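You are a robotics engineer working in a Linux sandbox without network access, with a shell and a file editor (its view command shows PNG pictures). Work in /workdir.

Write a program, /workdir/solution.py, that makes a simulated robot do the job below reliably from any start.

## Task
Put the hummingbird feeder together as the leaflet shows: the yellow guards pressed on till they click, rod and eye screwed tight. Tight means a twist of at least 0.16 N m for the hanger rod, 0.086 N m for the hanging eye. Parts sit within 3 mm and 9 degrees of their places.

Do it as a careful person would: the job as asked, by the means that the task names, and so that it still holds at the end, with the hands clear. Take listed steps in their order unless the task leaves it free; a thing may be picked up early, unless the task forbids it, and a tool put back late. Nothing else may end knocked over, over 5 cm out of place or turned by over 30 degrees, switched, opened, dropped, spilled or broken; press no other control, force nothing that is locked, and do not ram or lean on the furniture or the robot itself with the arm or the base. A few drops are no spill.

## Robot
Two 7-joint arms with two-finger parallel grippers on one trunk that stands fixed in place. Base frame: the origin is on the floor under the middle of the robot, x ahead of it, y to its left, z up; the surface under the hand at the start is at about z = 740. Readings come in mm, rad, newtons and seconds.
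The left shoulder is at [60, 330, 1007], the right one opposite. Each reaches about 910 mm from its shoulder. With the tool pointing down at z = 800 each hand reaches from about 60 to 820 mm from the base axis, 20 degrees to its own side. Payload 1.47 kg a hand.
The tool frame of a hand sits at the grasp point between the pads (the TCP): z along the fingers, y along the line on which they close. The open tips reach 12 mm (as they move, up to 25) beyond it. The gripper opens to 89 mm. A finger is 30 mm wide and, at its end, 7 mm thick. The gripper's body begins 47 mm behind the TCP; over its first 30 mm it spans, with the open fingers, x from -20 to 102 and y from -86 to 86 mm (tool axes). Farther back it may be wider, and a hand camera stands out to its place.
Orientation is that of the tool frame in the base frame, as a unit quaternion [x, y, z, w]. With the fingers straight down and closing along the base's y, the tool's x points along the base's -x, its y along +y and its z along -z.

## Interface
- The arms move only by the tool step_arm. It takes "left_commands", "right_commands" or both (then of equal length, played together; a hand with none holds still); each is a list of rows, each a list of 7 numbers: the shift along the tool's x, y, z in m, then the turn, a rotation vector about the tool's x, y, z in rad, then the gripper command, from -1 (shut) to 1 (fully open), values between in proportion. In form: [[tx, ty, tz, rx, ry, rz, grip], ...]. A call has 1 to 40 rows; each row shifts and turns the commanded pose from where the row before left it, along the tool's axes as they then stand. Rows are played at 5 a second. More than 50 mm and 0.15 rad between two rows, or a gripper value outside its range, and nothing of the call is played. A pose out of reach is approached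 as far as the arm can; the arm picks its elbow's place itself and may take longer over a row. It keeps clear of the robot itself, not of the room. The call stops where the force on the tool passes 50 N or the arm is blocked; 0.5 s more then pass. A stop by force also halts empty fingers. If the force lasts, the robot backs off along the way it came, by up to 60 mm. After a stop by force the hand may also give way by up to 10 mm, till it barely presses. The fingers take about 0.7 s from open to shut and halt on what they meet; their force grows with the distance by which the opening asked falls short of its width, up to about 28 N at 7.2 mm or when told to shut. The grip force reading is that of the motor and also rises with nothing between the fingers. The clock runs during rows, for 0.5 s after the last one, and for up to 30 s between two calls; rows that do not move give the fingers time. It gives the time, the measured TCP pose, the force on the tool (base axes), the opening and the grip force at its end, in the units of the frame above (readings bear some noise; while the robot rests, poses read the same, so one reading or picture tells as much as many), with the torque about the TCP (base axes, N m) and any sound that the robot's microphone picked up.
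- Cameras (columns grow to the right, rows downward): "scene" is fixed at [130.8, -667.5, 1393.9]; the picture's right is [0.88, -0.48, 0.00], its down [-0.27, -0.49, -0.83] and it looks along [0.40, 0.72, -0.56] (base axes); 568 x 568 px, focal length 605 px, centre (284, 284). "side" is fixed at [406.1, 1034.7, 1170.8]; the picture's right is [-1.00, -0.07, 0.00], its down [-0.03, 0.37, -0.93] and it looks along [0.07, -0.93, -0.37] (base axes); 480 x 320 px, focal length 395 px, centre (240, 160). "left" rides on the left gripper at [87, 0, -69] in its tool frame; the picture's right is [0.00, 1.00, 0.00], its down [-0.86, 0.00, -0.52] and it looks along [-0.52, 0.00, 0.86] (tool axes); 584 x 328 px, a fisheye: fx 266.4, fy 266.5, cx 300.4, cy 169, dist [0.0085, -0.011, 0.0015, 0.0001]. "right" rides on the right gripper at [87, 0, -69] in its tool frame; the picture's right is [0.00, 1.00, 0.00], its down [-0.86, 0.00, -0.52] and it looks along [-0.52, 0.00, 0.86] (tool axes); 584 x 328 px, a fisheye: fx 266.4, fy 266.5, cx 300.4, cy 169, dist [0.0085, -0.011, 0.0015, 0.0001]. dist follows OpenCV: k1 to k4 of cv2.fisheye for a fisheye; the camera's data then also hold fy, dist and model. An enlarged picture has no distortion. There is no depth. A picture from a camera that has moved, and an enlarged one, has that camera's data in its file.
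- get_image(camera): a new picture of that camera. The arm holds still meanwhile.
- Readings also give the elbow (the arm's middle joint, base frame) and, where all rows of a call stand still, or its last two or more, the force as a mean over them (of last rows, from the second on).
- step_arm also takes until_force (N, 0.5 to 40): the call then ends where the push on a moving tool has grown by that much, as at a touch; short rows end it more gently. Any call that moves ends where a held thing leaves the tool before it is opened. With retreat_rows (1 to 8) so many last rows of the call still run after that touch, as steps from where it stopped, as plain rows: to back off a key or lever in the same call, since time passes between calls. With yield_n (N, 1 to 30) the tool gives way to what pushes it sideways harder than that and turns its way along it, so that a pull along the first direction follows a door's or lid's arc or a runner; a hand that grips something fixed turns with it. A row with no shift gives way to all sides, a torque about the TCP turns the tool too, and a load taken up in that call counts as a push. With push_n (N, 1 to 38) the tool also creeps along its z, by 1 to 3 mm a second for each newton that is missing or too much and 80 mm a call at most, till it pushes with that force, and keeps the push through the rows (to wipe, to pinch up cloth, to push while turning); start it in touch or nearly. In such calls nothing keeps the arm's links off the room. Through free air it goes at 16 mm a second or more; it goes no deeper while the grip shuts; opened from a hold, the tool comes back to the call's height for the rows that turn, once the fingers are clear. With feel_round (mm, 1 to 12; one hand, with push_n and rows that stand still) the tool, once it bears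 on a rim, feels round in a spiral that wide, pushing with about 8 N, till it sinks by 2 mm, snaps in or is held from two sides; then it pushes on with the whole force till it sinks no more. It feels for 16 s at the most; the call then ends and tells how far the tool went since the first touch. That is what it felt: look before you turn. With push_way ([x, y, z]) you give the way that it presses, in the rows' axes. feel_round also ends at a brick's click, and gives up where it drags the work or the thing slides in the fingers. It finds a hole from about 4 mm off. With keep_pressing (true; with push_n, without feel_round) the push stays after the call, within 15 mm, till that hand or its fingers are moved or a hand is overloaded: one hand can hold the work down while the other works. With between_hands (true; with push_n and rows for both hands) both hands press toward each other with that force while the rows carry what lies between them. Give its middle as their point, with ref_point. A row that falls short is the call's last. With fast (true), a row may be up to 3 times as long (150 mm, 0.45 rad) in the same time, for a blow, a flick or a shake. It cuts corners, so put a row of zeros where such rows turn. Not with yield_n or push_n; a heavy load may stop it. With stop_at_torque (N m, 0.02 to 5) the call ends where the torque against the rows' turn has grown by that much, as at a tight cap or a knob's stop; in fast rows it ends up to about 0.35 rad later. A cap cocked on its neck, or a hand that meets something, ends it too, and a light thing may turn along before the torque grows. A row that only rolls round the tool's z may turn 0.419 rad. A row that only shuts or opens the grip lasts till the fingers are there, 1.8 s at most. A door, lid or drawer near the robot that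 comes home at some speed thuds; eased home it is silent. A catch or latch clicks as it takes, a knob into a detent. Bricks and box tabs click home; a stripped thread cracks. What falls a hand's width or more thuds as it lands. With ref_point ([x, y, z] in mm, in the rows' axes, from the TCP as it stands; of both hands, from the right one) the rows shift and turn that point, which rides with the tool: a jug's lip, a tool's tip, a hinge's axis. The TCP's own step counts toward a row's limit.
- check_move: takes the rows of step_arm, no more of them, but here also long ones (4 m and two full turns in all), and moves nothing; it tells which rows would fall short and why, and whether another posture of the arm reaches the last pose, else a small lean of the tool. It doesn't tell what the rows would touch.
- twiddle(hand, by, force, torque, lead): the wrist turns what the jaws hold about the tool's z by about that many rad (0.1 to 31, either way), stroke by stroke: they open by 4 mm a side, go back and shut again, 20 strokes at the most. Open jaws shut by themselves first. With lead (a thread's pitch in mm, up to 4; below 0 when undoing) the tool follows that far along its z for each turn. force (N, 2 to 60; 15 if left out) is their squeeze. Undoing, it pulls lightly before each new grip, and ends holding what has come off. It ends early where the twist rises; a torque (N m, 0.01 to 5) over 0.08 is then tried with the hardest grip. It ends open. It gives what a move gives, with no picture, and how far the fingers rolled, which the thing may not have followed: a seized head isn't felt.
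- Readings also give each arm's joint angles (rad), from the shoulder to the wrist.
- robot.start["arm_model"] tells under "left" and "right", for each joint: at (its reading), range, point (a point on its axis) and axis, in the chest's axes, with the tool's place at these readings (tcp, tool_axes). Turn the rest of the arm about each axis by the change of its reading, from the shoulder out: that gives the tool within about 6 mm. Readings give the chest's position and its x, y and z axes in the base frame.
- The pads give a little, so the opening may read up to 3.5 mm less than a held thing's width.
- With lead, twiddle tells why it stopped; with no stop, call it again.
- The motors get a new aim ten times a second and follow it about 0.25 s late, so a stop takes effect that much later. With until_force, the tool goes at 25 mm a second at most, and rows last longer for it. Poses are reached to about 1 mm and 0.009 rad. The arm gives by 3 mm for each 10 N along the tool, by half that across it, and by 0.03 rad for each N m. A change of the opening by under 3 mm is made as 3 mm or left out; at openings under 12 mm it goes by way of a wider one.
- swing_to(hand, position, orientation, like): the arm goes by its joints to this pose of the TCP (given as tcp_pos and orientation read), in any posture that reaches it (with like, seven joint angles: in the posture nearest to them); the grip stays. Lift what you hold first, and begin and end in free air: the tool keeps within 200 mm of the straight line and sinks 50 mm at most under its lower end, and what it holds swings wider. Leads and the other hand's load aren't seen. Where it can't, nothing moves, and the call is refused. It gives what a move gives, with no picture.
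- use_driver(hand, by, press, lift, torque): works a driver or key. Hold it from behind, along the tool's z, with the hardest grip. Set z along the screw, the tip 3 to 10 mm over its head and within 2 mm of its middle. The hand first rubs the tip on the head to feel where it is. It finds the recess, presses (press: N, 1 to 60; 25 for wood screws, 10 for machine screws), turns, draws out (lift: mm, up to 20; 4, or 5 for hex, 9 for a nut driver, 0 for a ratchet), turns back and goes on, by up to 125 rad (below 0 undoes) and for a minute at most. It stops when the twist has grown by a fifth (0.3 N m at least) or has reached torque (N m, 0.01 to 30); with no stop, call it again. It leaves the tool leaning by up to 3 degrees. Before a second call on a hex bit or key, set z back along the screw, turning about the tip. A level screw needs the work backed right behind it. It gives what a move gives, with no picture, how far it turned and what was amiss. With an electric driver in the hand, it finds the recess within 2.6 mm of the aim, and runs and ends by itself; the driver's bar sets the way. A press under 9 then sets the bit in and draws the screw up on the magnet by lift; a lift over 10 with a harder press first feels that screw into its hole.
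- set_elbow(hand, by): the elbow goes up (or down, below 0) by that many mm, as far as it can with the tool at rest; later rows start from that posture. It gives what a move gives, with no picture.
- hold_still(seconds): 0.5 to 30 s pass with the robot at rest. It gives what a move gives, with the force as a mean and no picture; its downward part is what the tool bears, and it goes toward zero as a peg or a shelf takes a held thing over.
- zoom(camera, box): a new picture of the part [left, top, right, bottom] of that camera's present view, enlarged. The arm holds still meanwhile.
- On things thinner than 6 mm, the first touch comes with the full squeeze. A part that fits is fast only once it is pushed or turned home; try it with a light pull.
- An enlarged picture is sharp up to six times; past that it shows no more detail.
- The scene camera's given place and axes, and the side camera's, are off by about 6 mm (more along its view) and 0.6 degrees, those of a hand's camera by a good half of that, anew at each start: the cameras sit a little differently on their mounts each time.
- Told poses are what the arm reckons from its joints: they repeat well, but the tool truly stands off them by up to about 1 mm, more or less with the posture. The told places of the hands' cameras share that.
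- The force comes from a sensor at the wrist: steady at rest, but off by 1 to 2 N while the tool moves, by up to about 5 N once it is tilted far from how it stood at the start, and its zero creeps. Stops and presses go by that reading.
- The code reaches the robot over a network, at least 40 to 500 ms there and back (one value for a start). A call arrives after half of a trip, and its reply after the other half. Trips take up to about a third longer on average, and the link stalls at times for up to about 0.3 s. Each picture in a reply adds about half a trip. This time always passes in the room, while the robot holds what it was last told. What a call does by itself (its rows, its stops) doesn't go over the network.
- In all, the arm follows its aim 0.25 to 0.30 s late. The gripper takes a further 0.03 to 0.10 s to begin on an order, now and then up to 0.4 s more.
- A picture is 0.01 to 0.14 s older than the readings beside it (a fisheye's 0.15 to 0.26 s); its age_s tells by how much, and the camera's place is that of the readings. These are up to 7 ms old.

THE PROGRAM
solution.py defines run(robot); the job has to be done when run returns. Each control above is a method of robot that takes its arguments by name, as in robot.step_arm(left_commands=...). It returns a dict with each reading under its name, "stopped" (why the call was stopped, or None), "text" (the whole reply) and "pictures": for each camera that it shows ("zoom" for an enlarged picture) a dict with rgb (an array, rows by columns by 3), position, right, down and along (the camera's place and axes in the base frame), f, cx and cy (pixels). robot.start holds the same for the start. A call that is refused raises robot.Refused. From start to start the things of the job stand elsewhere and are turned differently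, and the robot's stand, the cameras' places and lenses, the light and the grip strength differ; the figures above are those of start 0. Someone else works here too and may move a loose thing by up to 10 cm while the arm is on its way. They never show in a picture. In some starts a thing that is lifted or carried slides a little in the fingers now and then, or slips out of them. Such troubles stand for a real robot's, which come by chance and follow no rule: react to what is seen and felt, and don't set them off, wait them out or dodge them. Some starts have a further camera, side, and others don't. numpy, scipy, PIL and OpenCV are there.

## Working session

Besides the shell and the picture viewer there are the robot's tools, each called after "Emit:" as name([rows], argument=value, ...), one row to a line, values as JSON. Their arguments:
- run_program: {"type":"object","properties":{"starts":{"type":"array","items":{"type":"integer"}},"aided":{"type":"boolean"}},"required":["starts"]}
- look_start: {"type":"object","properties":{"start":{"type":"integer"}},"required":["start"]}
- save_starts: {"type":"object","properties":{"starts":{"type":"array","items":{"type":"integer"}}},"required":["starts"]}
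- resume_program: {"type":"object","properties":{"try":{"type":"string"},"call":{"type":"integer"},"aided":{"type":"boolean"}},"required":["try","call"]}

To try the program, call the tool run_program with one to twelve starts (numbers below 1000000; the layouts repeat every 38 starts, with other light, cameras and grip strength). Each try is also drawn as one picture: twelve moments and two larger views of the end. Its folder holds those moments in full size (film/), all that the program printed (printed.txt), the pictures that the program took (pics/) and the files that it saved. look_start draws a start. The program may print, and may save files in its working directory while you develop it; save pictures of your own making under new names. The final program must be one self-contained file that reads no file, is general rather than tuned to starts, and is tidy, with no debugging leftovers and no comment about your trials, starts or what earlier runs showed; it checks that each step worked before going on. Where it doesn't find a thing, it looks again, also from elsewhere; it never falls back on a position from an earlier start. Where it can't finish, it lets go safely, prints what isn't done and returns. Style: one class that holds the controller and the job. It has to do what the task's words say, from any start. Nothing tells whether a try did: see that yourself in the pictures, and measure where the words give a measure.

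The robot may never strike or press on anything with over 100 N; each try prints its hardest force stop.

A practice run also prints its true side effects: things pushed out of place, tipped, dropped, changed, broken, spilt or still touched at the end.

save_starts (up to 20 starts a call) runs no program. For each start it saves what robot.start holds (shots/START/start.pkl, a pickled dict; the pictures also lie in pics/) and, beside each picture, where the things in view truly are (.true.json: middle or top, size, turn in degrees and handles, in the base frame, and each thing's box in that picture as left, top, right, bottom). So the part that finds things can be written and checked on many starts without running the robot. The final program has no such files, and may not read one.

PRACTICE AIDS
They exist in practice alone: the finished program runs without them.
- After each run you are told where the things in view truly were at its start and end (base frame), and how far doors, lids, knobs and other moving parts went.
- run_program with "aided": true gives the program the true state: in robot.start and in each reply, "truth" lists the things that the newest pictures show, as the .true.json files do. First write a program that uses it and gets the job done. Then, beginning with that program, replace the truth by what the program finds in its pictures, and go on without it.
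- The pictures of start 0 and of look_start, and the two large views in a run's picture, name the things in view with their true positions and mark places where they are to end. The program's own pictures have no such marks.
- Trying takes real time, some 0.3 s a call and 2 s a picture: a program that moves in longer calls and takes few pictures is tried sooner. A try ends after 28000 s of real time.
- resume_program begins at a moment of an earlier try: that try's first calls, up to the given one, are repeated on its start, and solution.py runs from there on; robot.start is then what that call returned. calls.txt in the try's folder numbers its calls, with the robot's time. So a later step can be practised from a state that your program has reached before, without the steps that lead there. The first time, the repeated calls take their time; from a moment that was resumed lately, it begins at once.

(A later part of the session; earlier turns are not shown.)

```bash
cd /workdir; ls; wc -l src/*.py; cat sh.sh
```

```text
__pycache__
base.py
build.py
dbg.py
dev.py
e1.py
e2.py
e3.py
e4.py
e5.py
ed.py
exp.py
lib.py
loadset.pkl
loadset.py
mR.pkl
mR2.pkl
m_left.pkl
m_right.pkl
mk.sh
mock.py
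mont.py
opt_crack.py
pics
rel.py
runs
sh.sh
shapefit.py
shots
solution.py
src
src_020
src_022
src_025
src_028
src_ctx4
src_old
start0
t1.py
t2.py
t3.py
t4.py
t5.py
t6.py
t7.py
t8.py
t9.py
t_basin.py
t_basin2.py
truths.py
v
   10 src/00_head.py
  202 src/10_geom.py
  102 src/15_parts.py
  163 src/20_cam.py
  107 src/30_find.py
  138 src/40_hand.py
 1142 src/50_job.py
 1864 total
show () 
{ 
    awk -v a=$2 -v b=$3 '{n=$1+0; if(n>0)c=n; if(c>=a&&c<=b)print}' runs/${R:-025}_start$1/log.txt | cut -c1-${4:-200}
}
fmt () 
{ 
    sed 's/^ *//; s/ q[-0-9/]* r[0-9]*//; s/ t[0-9]* n/ n/' | awk '/^twist [-0-9]/{printf "   tw %s", $2; next}{printf "\n%s", $0}' | cut -c1-130
}
```

```bash
cd /workdir; cat src/50_job.py
```

```text
# ---------------------------------------------------------------- the job

TABLE_HEIGHT = 740.0
HOVER = 70.0                # height above a grip from which the hand looks at it
MARGIN = 12.0               # gap kept on the way
LEAFLET_SLOPE = 0.36        # the leaflet leans back from the mat's far edge by this much for each mm of height
ATTEMPTS = 8
SIDE = {'left': 1, 'right': -1}
OTHER = {'left': 'right', 'right': 'left'}
PITCHES = (0, 15, -15, 30, -30, 42, 54)
STATIONS = ((560, 230), (470, 110), (680, 150), (470, 400), (660, 420))      # camera places on a hand's side
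COVER_TOP = RIM + PLATE
ROD_FOOT = RIM + HUB_TOP

# Where each kind of part belongs within the feeder, and the height of the peg's top that it goes over.
SEATS = {
    'cover': ([frame(UP * RIM)], STUD_TOP),
    'flower': ([T @ frame([PORT_RADIUS, 0, COVER_TOP], T[:3, :3].T) for T in QUARTERS], RIM + PORT_TOP),
    'guard': ([T @ frame([PORT_RADIUS, 0, COVER_TOP + FLOWER_TOP]) for T in QUARTERS], RIM + PORT_TOP),
    'perch': ([T @ frame([POST_RADIUS, 0, COVER_TOP]) for T in QUARTERS], RIM + POST_TOP),
    'rod': ([frame(UP * ROD_FOOT)], STUD_TOP),
    'moat': ([frame(UP * (ROD_FOOT + COLLAR_TOP))], ROD_FOOT + ROD_TOP),
    'eye': ([frame(UP * (ROD_FOOT + COLLAR_TOP + MOAT_TOP))], ROD_FOOT + ROD_TOP),
}
# The screwed parts: the twist that is tight and the one to aim at (N m), the thread's pitch, and the
# width and height of the grip that turns them down.
THREADS = {
    'rod': Record(tight=0.16, aim=0.29, lead=1.3, width=17.8, tips=COLLAR_TOP - 10),
    'eye': Record(tight=0.086, aim=0.19, lead=1.0, width=3.4, tips=26),
}
STROKES = 13                # at most, to turn a part down its thread
SEATED_TWIST = 0.06         # N m; a part that takes this much has come to its seat
STROKE_START, STROKE_END = 135.0, -125.0        # the hand's roll, in degrees
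LAST_TURN = 40.0            # degrees that one grip may turn to make a part tight


class Setback(Exception):
    """A step didn't go as planned and has to be begun afresh."""


class OutOfReach(Setback):
    """An arm came to the end of one of its ranges."""


class FeederJob:
    """Drives the robot and builds the feeder. Heights are reckoned from the top of the mat."""

    def __init__(self, robot):
        self.robot, self.last = robot, robot.start
        self.troubles = (Setback, robot.Refused, ValueError, cv2.error)     # the last two from a baffling picture
        self.floor = dict.fromkeys(HANDS, TABLE_HEIGHT + MAT_THICKNESS)
        self.mount = dict.fromkeys(HANDS)
        self.opening = dict.fromkeys(HANDS, FULLY_OPEN)
        self.held = dict.fromkeys(HANDS)
        self.aim, self.shoulder, self.wide, self.lens, self.mat_colour = {}, {}, {}, {}, {}
        for hand in HANDS:
            self.aim[hand] = self.pose(hand)
            self.shoulder[hand] = (np.array(robot.start['chest position']) - UP * self.floor[hand]
                                   + robot.start['arm_model'][hand]['point'][0])
            picture = robot.start['pictures'][hand]
            self.wide[hand] = make_view(picture, picture['position'] - UP * self.floor[hand], None)
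            self.lens[hand] = np.linalg.inv(self.pose(hand)) @ self.wide[hand].told
        self.mat = None         # the mat's middle, axes and half sizes
        self.site = None        # where the feeder is to be built
        self.feeder = None      # the frame of the basin on its site, turned as the cover is
        self.parts = []         # those at rest; seat is a mounted part's frame within the feeder
        self.strays = []        # places of patches of colour that weren't recognised
        self.idle = None        # what the turning hand's sensor read while it was free
        self.heard = ''
        self.setbacks = 0
        self.chance = np.random.default_rng(0)

    # ------------------------------------------------------------ moving

    def pose(self, hand):
        return frame(np.array(self.last[f'{hand}_tcp_pos']) - UP * self.floor[hand],
                     Rotation.from_quat(self.last[f'{hand}_orientation']).as_matrix())

    def width(self, hand):
        return self.last[f'{hand}_gripper_width']

    def force(self, hand):
        return np.array(self.last.get(f'{hand}_mean force', self.last[f'{hand}_contact_force']), float)

    def facing(self, hand, place):
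        return bearing(place[:2] - self.shoulder[hand][:2])

    def roll(self, hand, T):
        return wrap(tool_yaw(T) - self.facing(hand, T[:3, 3]))

    def stretch(self, hand, T):
        """How far from the shoulder the arm has to reach for a pose."""
        wrist = T[:3, 3] - TOOL_LENGTH * T[:3, 2] - self.shoulder[hand]
        along = wrist @ T[:3, 2]
        return np.hypot(along, np.linalg.norm(wrist - along * T[:3, 2]) - WRIST_OFFSET)

    def within_reach(self, hand, T):
        """The pose, drawn toward the shoulder as far as it takes for the arm to reach it."""
        while self.stretch(hand, T) > ARM_REACH:
            T = shifted(T, -4 * heading(self.facing(hand, T[:3, 3])))
        return T

    def between(self, hand, start, goal, pace):
        """Poses, one to a row, that lead straight from start to goal without passing the wrist's stop."""
        first, last = (np.array([*T[:3, 3], *tool_swing(T), self.facing(hand, T[:3, 3]) + self.roll(hand, T)])
                       for T in (start, goal))
        change = last - first
        count = max(np.linalg.norm(change[:3]) / pace,
                    (np.linalg.norm(change[3:6]) + np.radians(abs(change[6]))) / 0.145)
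        return [frame(p[:3], Rotation.from_rotvec(p[3:6]).as_matrix() @ tool_axes(p[6]))
                for p in np.linspace(first, last, max(1, int(np.ceil(count))) + 1)[1:]]

    def follow(self, hand, poses, **stops):
        """Takes the tool through poses, a row each, and tells whether one of the stops cut that short."""
        for first in range(0, len(poses), 40):
            rows = []
            for T in poses[first:first + 40]:
                step = np.linalg.inv(self.aim[hand]) @ T
                rows.append(np.round([*step[:3, 3] / 1000, *Rotation.from_matrix(step[:3, :3]).as_rotvec(),
                                      2 * self.opening[hand] / FULLY_OPEN - 1], 7).tolist())
                self.aim[hand] = T
            self.last = self.robot.step_arm(**{f'{hand}_commands': rows}, **stops)
            self.heard += self.last['text']
            short = 'out of reach' in self.last['text']
            if short or self.last['stopped'] or 'push_n' in stops:
                self.aim[hand] = self.pose(hand)
            if self.held[hand] and self.width(hand) < max(1.0, self.held[hand].width - 6):
                lost, self.held[hand] = self.held[hand], None
                raise Setback(f'the {lost.kind} slipped out of the fingers')
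            if short:
                raise OutOfReach(f'the {hand} arm does not reach its goal')
            if self.last['stopped'] and not stops:
                raise Setback(self.last['stopped'])
            if self.last['stopped']:
                return True
        return False

    def move(self, hand, *goals, pace=45.0, rest=1):
        """Moves the tool through free air, straight from goal to goal."""
        for _ in range(2):
            poses = [self.aim[hand]]
            for goal in goals:
                poses += self.between(hand, poses[-1], goal, pace) + [goal]
            self.follow(hand, poses[1:] + poses[-1:] * (rest - 1))
            miss = np.linalg.inv(self.aim[hand]) @ self.pose(hand)
            distance, angle = np.linalg.norm(miss[:3, 3]), Rotation.from_matrix(miss[:3, :3]).magnitude()
            if distance < (1.5 if rest > 1 else 5.0) and angle < (0.012 if rest > 1 else 0.04):
                return
            self.follow(hand, poses[-1:] * 3)
            self.aim[hand], goals, rest = self.pose(hand), goals[-1:], 3
        if distance > 3.0 or angle > 0.03:
            raise Setback(f'the {hand} hand fell short of its goal')

    def settle(self, hand, goal):
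        """Brings the tool to a nearby pose as exactly as the joints allow."""
        self.move(hand, goal, pace=10.0, rest=2)
        for _ in range(2):
            miss = goal[:3, 3] - self.pose(hand)[:3, 3]
            if np.hypot(*miss[:2]) > 0.35:
                self.follow(hand, [shifted(self.aim[hand], 0.7 * miss)] * 2)

    def lower(self, hand, depth, pace, force=4.0):
        """Lowers the tool by depth or until it touches, and tells whether it did touch."""
        start = self.aim[hand]
        touched = self.follow(hand, self.between(hand, start, raised(start, -depth), pace), until_force=force)
        self.aim[hand] = raised(start, self.aim[hand][2, 3] - start[2, 3])
        return touched

    def rise(self, hand, height, pace=25.0, rest=1):
        self.move(hand, raised(self.aim[hand], height), pace=pace, rest=rest)

    def set_jaws(self, hand, opening):
        if opening != self.opening[hand]:
            self.opening[hand] = opening
            self.follow(hand, [self.aim[hand]])

    def bulk(self, hand, T):
        """The columns that the hand and its load take up in this pose."""
        movers, load = hand_columns(T, max(self.opening[hand], self.width(hand))), self.held[hand]
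        return np.vstack([movers, columns(load.kind, T @ np.linalg.inv(load.hold))]) if load else movers

    def standing(self, without=None):
        """The columns of everything at rest."""
        return np.vstack([np.zeros((0, 5))] + [columns(part.kind, part.T) for part in self.parts if part is not without]
                         + [[[*place[:2], 0, 20, 12]] for place in self.strays])

    def leaflet_gap(self, movers):
        depth = (movers[:, :2] - self.mat.middle) @ self.mat.axes[:, 0] + movers[:, 4]
        return (self.mat.half[0] + 8 + LEAFLET_SLOPE * movers[:, 2] - depth).min()

    def lifted(self, hand, T, standing=None):
        """The pose, raised as far as it takes to keep the hand and its load clear of everything."""
        movers = self.bulk(hand, T)
        sideways, above = gaps(movers, self.standing() if standing is None else standing)
        return raised(T, MARGIN - min(above[sideways < MARGIN].min(initial=MARGIN), movers[:, 2].min()))

    def cross(self, hand, goal, rest=1):
        """Takes the hand to a pose, over whatever is in the way but no higher than it must."""
        corners = [self.aim[hand], goal]
        if self.mat is not None and apart(corners[0][:3, 3], goal[:3, 3]) > 25:
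            for index, T in enumerate(corners[:]):
                sweep = self.leaflet_gap(np.array([[*T[:2, 3], T[2, 3] + 40, 0, 115]]))
                if sweep < 0:
                    corners.insert(-1 if index else 1, shifted(T, np.append(sweep * self.mat.axes[:, 0], 0)))
        standing = self.standing()
        path = [T for a, b in zip(corners, corners[1:]) for T in self.between(hand, a, b, 12.0)]
        heights = [(T[2, 3], self.lifted(hand, T, standing)[2, 3]) for T in path]
        level = max([needed for height, needed in heights if needed > height + 1], default=None)
        if level is not None:
            corners[1:-1] = [self.within_reach(hand, raised(T, max(0, level - T[2, 3]))) for T in corners]
        self.move(hand, *[b for a, b in zip(corners, corners[1:]) if not np.allclose(a, b)] or [goal], rest=rest)

    def cramp(self, hand):
        """How far the upper arm has turned out of its easy posture, in rad; a wrist bent over backward counts as 2."""
        angles = self.last[f'{hand}_joint angles']
        return max(abs(angles[0]), abs(angles[2]), 2.0 * (angles[5] < 0.3))

    def park(self, hand):
        """Takes a hand out of the way and, unless it carries something, its arm back to an easy posture."""
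        T = frame([380, 440 * SIDE[hand], 250], tool_axes(0))
        if np.linalg.norm(self.aim[hand][:3, 3] - T[:3, 3]) > 10:
            self.cross(hand, T)
        if self.cramp(hand) > 0.7 and not self.held[hand]:
            with contextlib.suppress(self.robot.Refused):
                self.last = self.robot.swing_to(hand=hand, position=(T[:3, 3] + UP * self.floor[hand]).tolist(),
                                                orientation=Rotation.from_matrix(T[:3, :3]).as_quat().tolist(),
                                                like=EASY_POSTURE)
            self.aim[hand] = self.pose(hand)

    def travel(self, hand, goal, rest=1):
        """Takes the hand to a pose; an arm that winds itself up on the way sets out afresh from the side."""
        with contextlib.suppress(OutOfReach):
            self.cross(hand, goal, rest)
            if self.cramp(hand) < 2.3 or self.held[hand]:
                return
        self.park(hand)
        self.cross(hand, goal, rest)

    def take_over(self, hand):
        """Gets a hand ready to work alone."""
        self.park(OTHER[hand])
        if self.cramp(hand) > 1.6:
            self.park(hand)

    def unwind(self, hand):
        """Rolls the wrist to the middle of its range."""
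        model = self.robot.start['arm_model'][hand]
        angle = np.degrees(self.last[f'{hand}_joint angles'][6]) * np.sign(model['axis'][6][2])
        start = self.aim[hand]
        self.follow(hand, [rolled(start, -part) for part in np.linspace(0, angle, 10)])

    # ------------------------------------------------------------ looking

    def view_of(self, hand, picture):
        """A hand camera's picture. Its place is reckoned from the tool's reading, so that the two agree."""
        pose, lens, load = self.pose(hand), self.lens[hand], self.held[hand]
        view = make_view(picture, pose[:3, 3] + camera_axes(picture) @ lens[:3, :3].T @ lens[:3, 3], self.mount[hand])
        view.screens = placed(finger_solids(self.width(hand)), pose)
        view.load = placed(KINDS[load.kind].solids, self.carried(hand)) if load else []
        return view

    def picture(self, hand):
        return self.view_of(hand, self.robot.get_image(camera=hand)['pictures'][hand])

    def zoom(self, hand, point, radius):
        wide, camera = self.wide[hand], self.pose(hand) @ self.lens[hand]
        if self.mount[hand] is not None:
            camera = camera @ self.mount[hand]
        half = wide.f * np.arctan(radius / np.linalg.norm(point - camera[:3, 3]))
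        box = np.clip(project(wide, point, camera) + [[-half], [half]], 0, wide.rgb.shape[1::-1])
        if np.ptp(box, axis=0).min() < half:
            raise Setback('a thing is out of view')
        return self.view_of(hand, self.robot.zoom(camera=hand, box=box.ravel().tolist())['pictures']['zoom'])

    def carried(self, hand):
        return self.pose(hand) @ np.linalg.inv(self.held[hand].hold)

    def loose(self, kind=None):
        return [part for part in self.parts if part.seat is None and kind in (None, part.kind)]

    def mounted(self, kind=None):
        return [part for part in self.parts if part.seat is not None and kind in (None, part.kind)]

    def forget(self, part):
        self.parts = [other for other in self.parts if other is not part]
< truncated lines 286-845 >
...   costs = (distance / 300 + (distance > 0) + np.abs(places[:, 1]) / 150 + np.maximum(0, reach - 590) / 30
                 + sum(crowding(places, part) * (4 if part.kind == 'cover' else 1.5)
                       for part in self.loose() if part is not basin))
        fit = (reach < 615) & (self.inside_mat(places) > 75) & (np.abs(places[:, 1]) < 110) & (places[:, 0] > 420)
        self.site = places[np.where(fit, costs, costs + 1000 + reach).argmin()]
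        for _ in range(8):
            blockers = [part for part in self.loose() if part.kind != 'basin' and crowding(self.site[None], part)[0]]
            if blockers:
                self.shift(blockers[0])
            elif apart(self.find('basin').T[:3, 3], self.site) > 8:
                self.shift(self.find('basin'), self.site)
            else:
                basin = self.find('basin')
                basin.seat = np.eye(4)
                self.set_feeder(frame(basin.T[:3, 3] * [1, 1, 0], turn('z', 45)))
                return
        raise Setback('the basin is not on its site')

    def add(self, kind, count):
        """Sees to it that so many parts of this kind sit on the feeder."""
        if self.feeder is None:
            self.place_basin()
        while len(self.mounted(kind)) < count:
            self.heard = ''
            hand, part, grip = self.bring(kind)
            self.release(hand, grip.width)
            self.rise(hand, HOVER, rest=3)
            self.check_seat(hand, part)
            part.fast = kind != 'guard' or 'snap' in self.heard
        for part in self.mounted(kind):
            if not part.fast:
                self.click(part)

    def reach_for(self, hands, poses, opening, standing):
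        """The hand and the pose, of those given, that are the least awkward."""
        cost, hand, pose = min(((self.pose_cost(hand, T, opening, standing) + self.jitter(), hand, T)
                                for hand in hands for T in poses), key=lambda choice: choice[0])
        if cost == np.inf:
            raise Setback('there is no room for the hand')
        return hand, pose

    def press(self, hand, force, until=None):
        """Builds up a downward push in small steps, giving way sideways, until a sound is heard."""
        self.follow(hand, [self.aim[hand]] * 2)
        zero, self.heard = self.force(hand), ''
        for _ in range(16):
            push = self.force(hand) - zero
            if push[2] > force - 1.5 or (until and until in self.heard):
                return
            step = np.array([*np.clip(0.2 * push[:2], -1, 1), -np.clip((force - push[2]) / 2, 1, 3)])
            self.follow(hand, [shifted(self.aim[hand], step / 2)] + [shifted(self.aim[hand], step)] * 3)

    def click(self, guard):
        """Presses a guard home with the shut fingertips."""
        top = carry(guard.T, UP * (GUARD_TOP + 1.5 + tip_reach(0)))
        hand, pose = self.reach_for(HANDS, [frame(top, tool_axes(yaw)) for yaw in range(0, 360, 15)], 0,
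                                    self.standing(guard))
        self.take_over(hand)
        self.set_jaws(hand, 0.0)
        self.travel(hand, raised(pose, 14))
        self.move(hand, raised(pose, 3), pace=8.0)
        self.press(hand, 39, until='snap')
        guard.fast = 'snap' in self.heard
        self.move(hand, raised(pose, 3), raised(pose, 30), pace=12.0)
        if not guard.fast:
            raise Setback('a guard did not click')

    def wind(self, hand, part, sweep, rate, centre):
        """Presses on the gripped part and turns it clockwise about centre, by rate degrees in each row.
        Tells whether the twist rose on the way."""
        start, lead = raised(self.aim[hand], -3.5), THREADS[part.kind].lead
        self.follow(hand, [raised(start, 1.5), start])
        angles = np.linspace(0, sweep, max(1, int(np.ceil(sweep / rate))) + 1)[1:]
        rose = self.follow(hand, [raised(swung(start, centre, -angle), -lead * angle / 360) for angle in angles],
                           stop_at_torque=SEATED_TWIST)
        self.note_turn(hand, part)
        if not rose:
            self.follow(hand, [raised(self.aim[hand], 3.0)])
        return rose

    def note_turn(self, hand, part):
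        """Notes that a screwed part is turned as the hand that grips it."""
        part.T = frame(part.T[:3, 3], turn('z', tool_yaw(self.pose(hand))))
        part.seat = np.linalg.inv(self.feeder) @ part.T

    def grip_from_above(self, hand, part):
        """Grips a part on its thread, with the tool along its axis and as much turn to go as may be."""
        thread, facing = THREADS[part.kind], self.facing(hand, part.T[:3, 3])
        self.set_jaws(hand, 38.0)
        for extra in (0, 60, 120):      # the eye's ring may have turned unseen
            ring = (STROKE_START + facing - bearing(part.T[:, 0]) - extra) % 180
            roll = STROKE_START - (ring if part.kind == 'eye' else 0)
            pose = frame(carry(part.T, UP * (thread.tips + tip_reach(thread.width))), tool_axes(facing + roll))
            if apart(self.aim[hand][:3, 3], pose[:3, 3]) > 10:
                self.travel(hand, raised(pose, HOVER))
            start, back = self.aim[hand], roll - self.roll(hand, self.aim[hand])
            self.follow(hand, [rolled(start, angle) for angle in np.linspace(0, back, 2 + int(abs(back) / 23))[1:]])
            self.move(hand, pose, pace=15.0, rest=3)
            self.locate_feeder(hand, carry(part.T, UP * (20 if part.kind == 'rod' else -10)), 60, span=9, swing=0)
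            self.settle(hand, frame([*part.T[:2, 3], pose[2, 3]], pose[:3, :3]))
            self.tare(hand, part)
            self.set_jaws(hand, 0.0)
            if max(1, thread.width - 3.5) < self.width(hand) < thread.width + 3:
                return
            self.set_jaws(hand, 38.0)
        self.forget(part)
        raise Setback(f'the {part.kind} is not on its thread')

    def screw_down(self, hand, part):
        """Turns a part down its thread, stroke by stroke, until the twist rises twice running."""
        def to_go():
            return self.roll(hand, self.aim[hand]) - STROKE_END

        for _ in range(STROKES):
            self.grip_from_above(hand, part)
            while to_go() > 0 and self.wind(hand, part, to_go(), 12, self.aim[hand][:3, 3]):
                if self.wind(hand, part, 20, 4, self.aim[hand][:3, 3]):
                    self.set_jaws(hand, 38.0)
                    return
        raise Setback(f'the {part.kind} does not come to its seat')

    def tare(self, hand, part):
        """Notes what the sensor of a free hand reads."""
        self.idle = Record(force=self.force(hand), twist=0.0)
        self.idle.twist = self.twist_felt(hand, part)

    def twist_felt(self, hand, part):
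        """The twist on the hand about a part's axis. The sensor's false force acts at the sensor itself."""
        tool, sensor = (carry(self.pose(hand), [np.zeros(3), SENSOR]) - part.T[:3, 3]) / 1000
        moment = self.last[f'{hand}_moment'] + np.cross(tool, self.force(hand)) - np.cross(sensor, self.idle.force)
        return moment[2] - self.idle.twist

    def twist_tight(self, hand, part):
        """Turns the gripped part on in small steps until it is well tight, and lets go of it. Tells
        whether another grip is worth while."""
        thread, twists, turned = THREADS[part.kind], [0.0, 0.0], 0.0
        while min(twists[-2:]) < thread.aim and twists[-1] < 1.15 * thread.aim and turned < LAST_TURN:
            step = np.clip(30 * (thread.aim - twists[-1]), 1.0, 5.0)
            self.follow(hand, [swung(self.aim[hand], part.T[:3, 3], -step)] * 3)
            twists.append(self.twist_felt(hand, part))
            turned += step
        self.note_turn(hand, part)
        self.follow(hand, [raised(self.aim[hand], self.pose(hand)[2, 3] - self.aim[hand][2, 3])])
        self.set_jaws(hand, 38.0)
        self.follow(hand, [self.aim[hand]] * 2)
        twist = np.mean(sorted(twists)[-2:]) - max(0.0, self.twist_felt(hand, part))
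        part.fast = part.fast or twist > 1.3 * thread.tight
        return SEATED_TWIST < twist < 0.85 * thread.aim

    def holding_poses(self, hand):
        """Poses in which a hand presses on the cover between two flowers, leaning out to its own side."""
        for way, skew in itertools.product(bearing(self.feeder[:, 0]) + np.arange(45, 360, 90), (0, -20, 20)):
            if abs(wrap(way + skew - 90 * SIDE[hand])) < 60:
                corner = self.feeder[:3, 3] + 54 * heading(way) + UP * (COVER_TOP + 2)
                axes = tool_axes(way + skew, -30)
                yield abs(skew) / 20, frame(corner - axes @ [PAD_HALF, 0, tip_reach(0)], axes)

    def plan_tightening(self, rod):
        """A plan for one hand to grip the rod's nut from aside; rest is where the other holds the feeder."""
        def ends(_, grip):
            return [(0, swung(rod.T @ grip.hold, rod.T[:3, 3], -LAST_TURN), None)]

        plans, choices = [], [grip for grip in self.grips_on(rod, [-30])      # the wrist has to pass the rod's top
                              if grip.handle == 1 and np.hypot(*grip.hold[:2, 3]) > 12]
        for hand in HANDS:
            handy = [grip for grip in choices
                     if abs(wrap(tool_yaw(rod.T @ grip.hold) - 90 * SIDE[hand] - LAST_TURN / 2)) < 50]
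            for extra, rest in self.holding_poses(OTHER[hand]):
                extra += self.pose_cost(OTHER[hand], rest, 0, self.standing())
                plan = extra < np.inf and self.plan(rod, handy, ends, [hand],
                                                    np.vstack([self.standing(rod), hand_columns(rest, 0)]))
                if plan:
                    plans.append(Record(**{**vars(plan), 'cost': plan.cost + extra, 'rest': rest}))
        if not plans:
            raise Setback('there is no room to tighten the rod')
        return min(plans, key=lambda plan: plan.cost)

    def tighten_rod(self, hand, rod):
        """Twists the rod tight by its nut, while the other hand keeps the feeder from turning."""
        self.rise(hand, HOVER)
        self.look_at_feeder(hand, 20)
        plan = self.plan_tightening(rod)
        hand, holder = plan.hand, OTHER[plan.hand]
        self.take_over(hand)
        self.reach_round(plan)
        start = self.aim[hand]
        self.set_jaws(holder, 0.0)
        self.travel(holder, raised(plan.rest, HOVER))
        self.move(holder, raised(plan.rest, 2), pace=15.0)
        self.press(holder, 24)
        for _ in range(3):
            self.move(hand, start, rest=2)
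            self.tare(hand, rod)
            self.close_on(hand, rod, plan.grip.width)
            if not self.twist_tight(hand, rod):
                break
        self.move(holder, raised(plan.rest, 3), raised(plan.rest, HOVER), pace=15.0)
        self.park(holder)
        self.rise(hand, HOVER + 40)

    def tighten_eye(self, hand, eye):
        """Twists the eye tight by its ring, pressing so that the feeder doesn't turn along."""
        for force in (18, 22, 22):
            self.grip_from_above(hand, eye)
            self.press(hand, force)
            if not self.twist_tight(hand, eye):
                break
        self.rise(hand, HOVER)

    def screw_on(self, kind):
        if self.mounted(kind):
            hand, part = self.nearer_hand(), self.mounted(kind)[0]
            self.take_over(hand)
        else:
            hand, part, _ = self.bring(kind)
            self.wind(hand, part, self.roll(hand, self.aim[hand]) - STROKE_END, 8, part.T[:3, 3])
        self.screw_down(hand, part)
        (self.tighten_rod if kind == 'rod' else self.tighten_eye)(hand, part)
        if not part.fast:
            raise Setback(f'the {kind} did not get tight')

    def nearer_hand(self):
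        return 'left' if self.feeder[1, 3] + 40 * (self.jitter() - self.jitter()) > 0 else 'right'

    def inspect(self):
        """Looks at every part on the feeder once more, and turns back a perch that has crept round."""
        self.look_at_feeder(self.nearer_hand(), 20)
        for perch in self.mounted('perch'):
            self.straighten(perch)

    # ------------------------------------------------------------ the whole

    def let_go(self):
        """Frees both hands: what they hold is put back where it was taken from."""
        for hand in HANDS:
            if not self.held[hand]:
                self.set_jaws(hand, min(FULLY_OPEN, self.width(hand) + 12) if self.width(hand) > 1 else 0.0)
            if self.mat is not None and self.aim[hand][2, 3] < 245:
                with contextlib.suppress(OutOfReach):
                    self.follow(hand, self.between(hand, self.aim[hand], raised(self.aim[hand], 40), 10.0))
        for hand in HANDS:
            if self.held[hand]:
                self.set_down(hand, self.held[hand].origin @ self.held[hand].hold)

    def recover(self):
        self.let_go()
        if self.mounted('cover'):
            self.look_at_feeder(self.nearer_hand(), 110)
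        else:       # the bare basin is looked for like any loose part
            self.parts, self.feeder = self.loose(), None
        if self.mat is not None:
            self.survey()

    def persist(self, step, *details):
        """Does a step, and after a setback puts things in order and tries again."""
        for self.setbacks in range(ATTEMPTS):
            try:
                if self.setbacks:
                    self.recover()
                return step(*details)
            except self.troubles as setback:
                print(f'Setback: {setback}.')
        raise Setback('too many setbacks')

    def steps(self):
        yield 'looking round', self.look_round
        for hand in HANDS:
            yield f'feeling for the mat with the {hand} hand', self.touch_mat, hand
            yield f'checking the {hand} camera', self.calibrate, hand
        yield 'looking round again', self.look_round
        yield 'the basin', self.place_basin
        for kind in ('cover', 'flower', 'guard', 'perch', 'rod', 'moat', 'eye'):
            for count in range(1, KINDS[kind].count + 1):
                name = f'{kind} {count}' if KINDS[kind].count > 1 else f'the {kind}'
                yield (name, self.screw_on, kind) if kind in THREADS else (name, self.add, kind, count)
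        yield 'the last check', self.inspect

    def run(self):
        to_do = list(self.steps())
        try:
            for hand in HANDS:
                self.unwind(hand)
            while to_do:
                self.persist(*to_do[0][1:])
                to_do.pop(0)
        except self.troubles:
            print('Not done: ' + ', '.join(step[0] for step in to_do) + '.')
        else:
            print('The feeder is put together.')
        for step, *details in [(self.let_go,)] + [(self.park, hand) for hand in HANDS]:
            try:
                step(*details)
            except self.troubles as setback:
                print(f'Setback while clearing the hands: {setback}.')


def run(robot):
    FeederJob(robot).run()
```

```bash
cd /workdir; sed -n 284,570p src/50_job.py
```

```text
    def forget(self, part):
        self.parts = [other for other in self.parts if other is not part]

    def inside_mat(self, places):
        """How far places lie inside the mat's edge."""
        return (self.mat.half - np.abs((places[..., :2] - self.mat.middle) @ self.mat.axes)).min(axis=-1)

    def ground(self, place, radius):
        """The height on which a thing at this place rests, and whether it can lie level there."""
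        if self.mounted('cover') and apart(place, self.feeder[:3, 3]) < 88:
            return COVER_TOP, False
        depth = self.inside_mat(place)
        return (0.0 if depth > -radius / 2 else -MAT_THICKNESS), depth > 0.6 * radius + 5 or depth < -radius - 5

    def edge_beds(self, place):
        """The (height, tilt) with which a thing at this place may hang over the mat's nearest edge."""
        local = (place[:2] - self.mat.middle) @ self.mat.axes
        side = np.argmin(self.mat.half - np.abs(local))
        edge = np.cross(UP, [*self.mat.axes[:, side] * np.sign(local[side]), 0])
        return [(-MAT_THICKNESS, Rotation.from_rotvec(tilt * edge, degrees=True).as_matrix()) for tilt in (10, 19)]

    def measure_mat(self, views):
        points = []
        for hand, view in views.items():
            self.mat_colour[hand] = mat_colour(view)
            if self.mat_colour[hand] is None:
                raise Setback('the mat is not in view')
            mask = colour_masks(view, self.mat_colour[hand])['mat'] & (sight(view, all_pixels(view))[..., 2] < -0.5)
            mask = cv2.morphologyEx(mask.astype(np.uint8), cv2.MORPH_OPEN, np.ones((5, 5), np.uint8))
            _, labels, stats, _ = cv2.connectedComponentsWithStats(mask)
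            points.append(on_level(view, all_pixels(view)[labels == 1 + stats[1:, 4].argmax()], 0)[:, :2])
        points = np.vstack(points)
        axes = turn('z', wrap(cv2.minAreaRect(points.astype(np.float32))[2], 90))[:2, :2]
        low, high = np.percentile(points @ axes, [0.05, 99.95], axis=0)
        self.mat = Record(middle=axes @ (low + high) / 2, axes=axes, half=(high - low) / 2)

    def colours(self, hand, view):
        """A picture's colour masks, and under 'table' the pixels that show where parts can lie."""
        local = np.abs((on_level(view, all_pixels(view), 6)[..., :2] - self.mat.middle) @ self.mat.axes)
        return {**colour_masks(view, self.mat_colour[hand]), 'table': np.all(local < self.mat.half + (-4, 70), axis=-1)}

    def look_from(self, hand, place):
        """Sets the hand's camera high over a place, looking straight down."""
        self.take_over(hand)
        axes = tool_axes(0, 31)
        self.travel(hand, frame([*place[:2], 335] - axes @ self.lens[hand][:3, 3], axes), rest=3)

    def examine(self, hand, kinds, place):
        """Takes a close look at a place and notes the part, of one of these kinds, that lies there."""
        size = max(KINDS[kind].size for kind in kinds)
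        view = self.zoom(hand, place, size + 20 if size > 90 else 50)
        ground, level = self.ground(place, 30 if 'perch' in kinds else min(size, 25))
        view.screens += [solid for solid in self.feeder_solids(place, 80) if skin(solid)[:, 2].max() > ground + 1]
        beds = [(ground, UPRIGHT)] + ([] if level or ground > 0 else self.edge_beds(place))
        masks, lens = self.colours(hand, view), view.T[:3, 3]
        kind, T, quality = identify(view, masks, kinds, unit(place - lens), beds, level)
        if quality > 0.3 and lean(T) > 150:     # an underside's edges fit the top too, so try that on the very spot
            kind, T, quality = identify(view, masks, [kind], unit(carry(T, KINDS[kind].middle) - lens), beds, level)
        if quality < 0.3:
            return None
        if not level and lean(T) < 2 and abs(T[2, 3]) < 1:
            T, level = frame([*T[:2, 3], 0], turn('z', bearing(T[:, 0]))), True
        part = Record(kind=kind, T=T, seat=None, level=level)
        for other in self.loose(kind):
            if apart(middle(other), middle(part)) < 0.5 * KINDS[kind].size + 5:
                self.forget(other)
        self.parts.append(part)
        if len(self.loose(kind) + self.mounted(kind)) > KINDS[kind].count:
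            self.forget(self.loose(kind)[0])
        return part

    def bare_cover(self, view):
        """The pixels in which the mounted cover should show with nothing on it."""
        bare = paint(view, [carry(cover.T, KINDS['cover'].skins[0]) for cover in self.mounted('cover')])
        for part in self.parts:
            if part.kind == 'basin':
                bare &= ~paint(view, [carry(part.T, KINDS['basin'].hulls[1])], 4)
            elif part.kind != 'cover':
                bare &= ~surroundings(view, part, 3)
        return bare

    def scan(self, hand):
        """Brings the list of loose parts up to date with a wide picture."""
        view = self.picture(hand)
        masks, pixels = self.colours(hand, view), all_pixels(view)
        drop = -sight(view, pixels)[..., 2]
        areas = ((view.T[2, 3] - 6) / view.f) ** 2 / np.maximum(drop, 0.1) ** 3
        clear = (drop > 0.6) & in_picture(view, pixels, 12) & ~paint(view, [skin(s) for s in view.screens], 3)
        taken = {id(part): surroundings(view, part, 5) for part in self.parts}
        for part in self.loose():
            drawn = outline(view, part.kind, part.T)
            shown = drawn & clear & ~np.any([drawn & False] + [m for key, m in taken.items() if key != id(part)], 0)
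            if shown.sum() > 0.7 * drawn.sum() > 20 and masks[KINDS[part.kind].colour][shown].mean() < 0.25:
                self.forget(part)
        known = np.any([clear & False] + [taken[id(part)] for part in self.parts], axis=0)
        bare = self.bare_cover(view)
        self.strays = [place for place in self.strays if not sample(clear.astype(np.uint8), project(view, place))[0]]
        for colour in ('red', 'white', 'black', 'yellow'):
            mask = (masks[colour] & masks['table'] & clear).astype(np.uint8)
            mask = cv2.morphologyEx(mask, cv2.MORPH_CLOSE if colour == 'black' else cv2.MORPH_OPEN, np.ones((3, 3)))
            count, labels = cv2.connectedComponents(mask)
            lost = colour != 'red' and colour in [KINDS[kind].colour for kind in self.missing()]
            for label in range(1, count):
                patch = (labels == label) & (~known | (bare & lost))
                area = areas[patch].sum()
                if area < (350 if colour == 'white' else 90):
                    continue
                pixel = np.average(pixels[patch], axis=0, weights=areas[patch])
                on_cover = self.ground(on_level(view, pixel, COVER_TOP + 6), 0)[0] > 0
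                place = on_level(view, pixel, 6 + COVER_TOP * on_cover)
                kinds = [kind for kind in kinds_for(colour, area) if len(self.mounted(kind)) < KINDS[kind].count]
                part = kinds and self.examine(hand, kinds, place)
                if part:
                    known |= surroundings(view, part, 5)
                    bare &= ~surroundings(view, part, 5)
                elif self.inside_mat(place) > 0:
                    self.strays.append(place)

    def missing(self):
        return [kind for kind, model in KINDS.items() if len(self.loose(kind) + self.mounted(kind)) < model.count]

    def survey(self):
        """Looks the table over, from more and more places until every part is accounted for."""
        for index, (x, y) in enumerate(STATIONS):
            for hand in sorted(HANDS, key=lambda hand: -self.aim[hand][0, 3]):
                if index == 0 or self.missing():
                    self.set_jaws(hand, 0.0 if index % 2 else FULLY_OPEN)
                    self.look_from(hand, (x, y * SIDE[hand]))
                    self.scan(hand)

    def locate(self, view, part, span):
        """Where a part that lies near its noted place truly is."""
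        all_round = part.kind not in ('cover', 'flower', 'perch', 'eye') and lean(part.T) < 45
        frames = [swung(part.T, middle(part), angle) for angle in ((0,) if all_round else range(-12, 13, 4))]
        view.screens += self.feeder_solids(middle(part), 70, lambda other: other is not part)
        T, share = refine(view, KINDS[part.kind].solids, frames, span, freedom(part.T, part.level))
        if share < 0.4:
            self.forget(part)
            raise Setback(f'the {part.kind} is not where it was')
        return T

    def check_side(self, view, part):
        """Looks from close by whether a part that can lie on its top lies the way up that was noted."""
        model, upset = KINDS[part.kind], part.T[2, 2] < 0
        if part.level and abs(part.T[2, 2]) > 0.99 and any(rest[0] is UPSET for rest in model.rests):
            frames = sorted([part.T, turned_over(part)], key=lean)
            top, underside = (refine(view, model.solids, [T], 4, freedom(T))[1] for T in frames)
            if (underside > top + 0.07) != upset:
                part.T = turned_over(part)
                raise Setback(f'the {part.kind} lies the other way up')

    def feeder_solids(self, point, radius, wanted=lambda part: True):
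        """Those solids of the mounted parts that come within radius of a point."""
        return [solid for part in self.mounted() if wanted(part)
                for solid, points in zip(placed(KINDS[part.kind].solids, part.T), KINDS[part.kind].skins)
                if np.linalg.norm(carry(part.T, [*points, points.mean(axis=0)]) - point, axis=1).min() < radius]

    def set_feeder(self, T):
        self.feeder = T
        for part in self.mounted():
            part.T = T @ part.seat

    def locate_feeder(self, hand, point, radius, span=6, swing=12, doubt=0):
        """Refits the feeder's frame in a picture of a point of it. It may have moved by span and turned
        by swing degrees; with no swing, only its round middle is matched. Shifts below doubt are ignored."""
        slack = ('eye',) if swing > 12 else ('flower', 'perch', 'eye')
        view = self.zoom(hand, point, radius)
        view.screens += view.load + self.feeder_solids(point, 2 * radius, lambda part: part.kind in slack)
        solids = self.feeder_solids(point, 1.3 * radius, lambda part: part.kind not in slack)
        if not swing or not self.mounted('cover'):
            swing, axis = 0, self.feeder[:3, 3]
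            solids = [solid for solid in solids if solid.form == 'lathe' and apart(solid.T[:3, 3], axis) < 1]
        frames = [swung(self.feeder, point, angle) for angle in range(-swing, swing + 1, 4)]
        T, share = refine(view, placed(solids, np.linalg.inv(self.feeder)), frames, span,
                          (2, 2, 1e-3, 1e-5, 1e-5, 0.05 if swing else 1e-5))
        if share < 0.25:
            raise Setback('the feeder is not where it was')
        if apart(T[:3, 3], self.feeder[:3, 3]) >= doubt:
            self.set_feeder(T)

    def look_at_feeder(self, hand, span):
        """Finds the feeder anew from high up, however it has turned."""
        self.look_from(hand, self.feeder[:3, 3] + [-70, 60 * SIDE[hand], 0])
        self.locate_feeder(hand, carry(self.feeder, UP * RIM), 110 + span, span, swing=44)

    def locate_load(self, hand, lifted):
        """Refits how the held part sits in the fingers. One that has slid since it was lifted can't be
        located well enough to go over a peg, and has to be set down and gripped anew."""
        load, T, axes = self.held[hand], self.carried(hand), self.pose(hand)[:3, :3]
        model, pinch = KINDS[load.kind], frame(load.pinch)
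        view = self.zoom(hand, carry(T, UP * min(model.middle[2], 25)), min(model.size + 10, 60))
        solids, before = placed(model.solids, np.linalg.inv(pinch)), T @ pinch
        T, share = refine(view, solids, [before], 5, (2, 1, 0.02, 0.003, 0.003, 0.03), axes)
        slid = lifted and (share < 0.4 or apart(T[:3, 3], before[:3, 3]) > 1.2)
        if slid:
            frames = [nudge(before, np.radians([0, 0, 0, 0, angle, 0]), axes) for angle in range(-12, 13, 3)]
            T, share = refine(view, solids, frames, 9, (0.05, 0.5, 3, 0.005, 0.04, 0.02), axes, axes[:, 0])
        if share > 0.35:
            load.hold = pinch @ np.linalg.inv(T) @ self.pose(hand)
        if slid or share <= 0.35:
            raise Setback(f'the {load.kind} sits badly in the fingers')

    # ------------------------------------------------------------ getting ready

    def touch_mat(self, hand):
        """Feels for the height of the mat."""
        place = self.free_spots(hand, self.shoulder[hand] + 450 * heading(-15 * SIDE[hand]), 25)[0][1]
        self.take_over(hand)
        self.set_jaws(hand, 0.0)
        above = frame(place + UP * (tip_reach(0) + 12), tool_axes(self.facing(hand, place)))
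        self.travel(hand, raised(above, 30))
        self.move(hand, above, pace=15.0)
        if not self.lower(hand, 30, 1.5, force=3.0):
            raise Setback('the mat was not felt')
        error = self.pose(hand)[2, 3] - tip_reach(0)
        if abs(error) > 8:
            self.rise(hand, HOVER)
            raise Setback('something lies on the mat where it was felt for')
        self.floor[hand] += error
        self.aim[hand] = raised(self.aim[hand], -error)
        self.rise(hand, HOVER)

    def calibrate(self, hand):
        """Finds how the camera truly sits on the hand, by looking at one part from several sides."""
        def awkwardness(part):
            distance = apart(middle(part), self.shoulder[hand])
            return (abs(distance - 470) + max(0, -SIDE[hand] * middle(part)[1]) + 60 * self.jitter()
                    + 150 * (part.kind == 'guard'))
        part = min((part for part in self.loose() if part.level and lean(part.T) < 1
                    and part.kind in ('flower', 'guard', 'perch', 'moat')), key=awkwardness, default=None)
        if part is None:
            raise Setback('there is no part to check the camera on')
        model, place = KINDS[part.kind], part.T[:3, 3]
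        self.take_over(hand)
        self.set_jaws(hand, FULLY_OPEN)
        views, marks = [], []
        for roll, height, aside in ((-120, 60, 0), (-60, 80, -75), (0, 190, 0), (60, 80, 75), (120, 60, 0)):
            axes = tool_axes(self.facing(hand, place) + roll)
            stance = self.within_reach(hand, frame(middle(part) + UP * height + aside * axes[:, 1], axes))
            self.travel(hand, self.within_reach(hand, self.lifted(hand, stance)), rest=3)
            views.append(self.zoom(hand, middle(part), model.size + 26))
            marks.append(project(views[-1], self.locate(views[-1], part, 20)[:3, 3]))

        def misses(x):
            mount = nudge(np.eye(4), x[:6])
            return np.concatenate([(project(view, place + [*x[6:], 0], view.told @ mount) - mark) / view.f
                                   * np.linalg.norm(view.told[:3, 3] - place) for view, mark in zip(views, marks)]
                                  + [x[:3] / 30, x[3:6] / 0.06])

        def scene(x, view):
            return model.solids, nudge(part.T, [*x[6:8], 0, 0, 0, x[8]]), view.told @ nudge(np.eye(4), x[:6])

        x, share = edge_fit(views, scene, [*least_squares(misses, np.zeros(8)).x, 0],
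                            (3, 3, 3, 0.01, 0.01, 0.01, 2, 2, 0.1), spans=(1.0, 0.8, 0.6, 0.4), gap=0.7)
        if share < 0.4 or np.abs(misses(x[:8])).max() > 2:
            raise Setback(f'the pictures of the {hand} camera do not agree')
        self.mount[hand] = nudge(np.eye(4), x[:6])

    def look_round(self):
        views = {}
        for hand in HANDS:
            self.look_from(hand, (STATIONS[0][0], STATIONS[0][1] * SIDE[hand]))
            views[hand] = self.picture(hand)
        self.measure_mat(views)
        self.parts = []
        self.survey()

    # ------------------------------------------------------------ planning

    def jitter(self):
        """A random cost that grows with the setbacks, so that a failed plan isn't simply repeated."""
        return self.chance.random() * min(self.setbacks, 3)

    def strain(self, hand, T):
        """How near a pose is to the ends of the arm's ranges; infinite beyond them."""
        stretch, roll, across = self.stretch(hand, T), self.roll(hand, T), -SIDE[hand] * T[1, 3]
        if stretch > ARM_REACH or abs(roll) > ROLL_RANGE or across > 220:
            return np.inf
        return (roll / ROLL_RANGE) ** 4 + max(0, across + 50) / 100 + max(0, stretch - 600) / 30

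    def pose_cost(self, hand, T, opening, standing):
        """How awkward it is to come down into a pose; infinite where that can't be done."""
        strain = max(self.strain(hand, T), self.strain(hand, raised(T, HOVER)))
        if strain == np.inf:
            return strain
        movers = hand_columns(T, opening)
        gap = min(clearance(movers, standing), self.leaflet_gap(movers) + 4)
```

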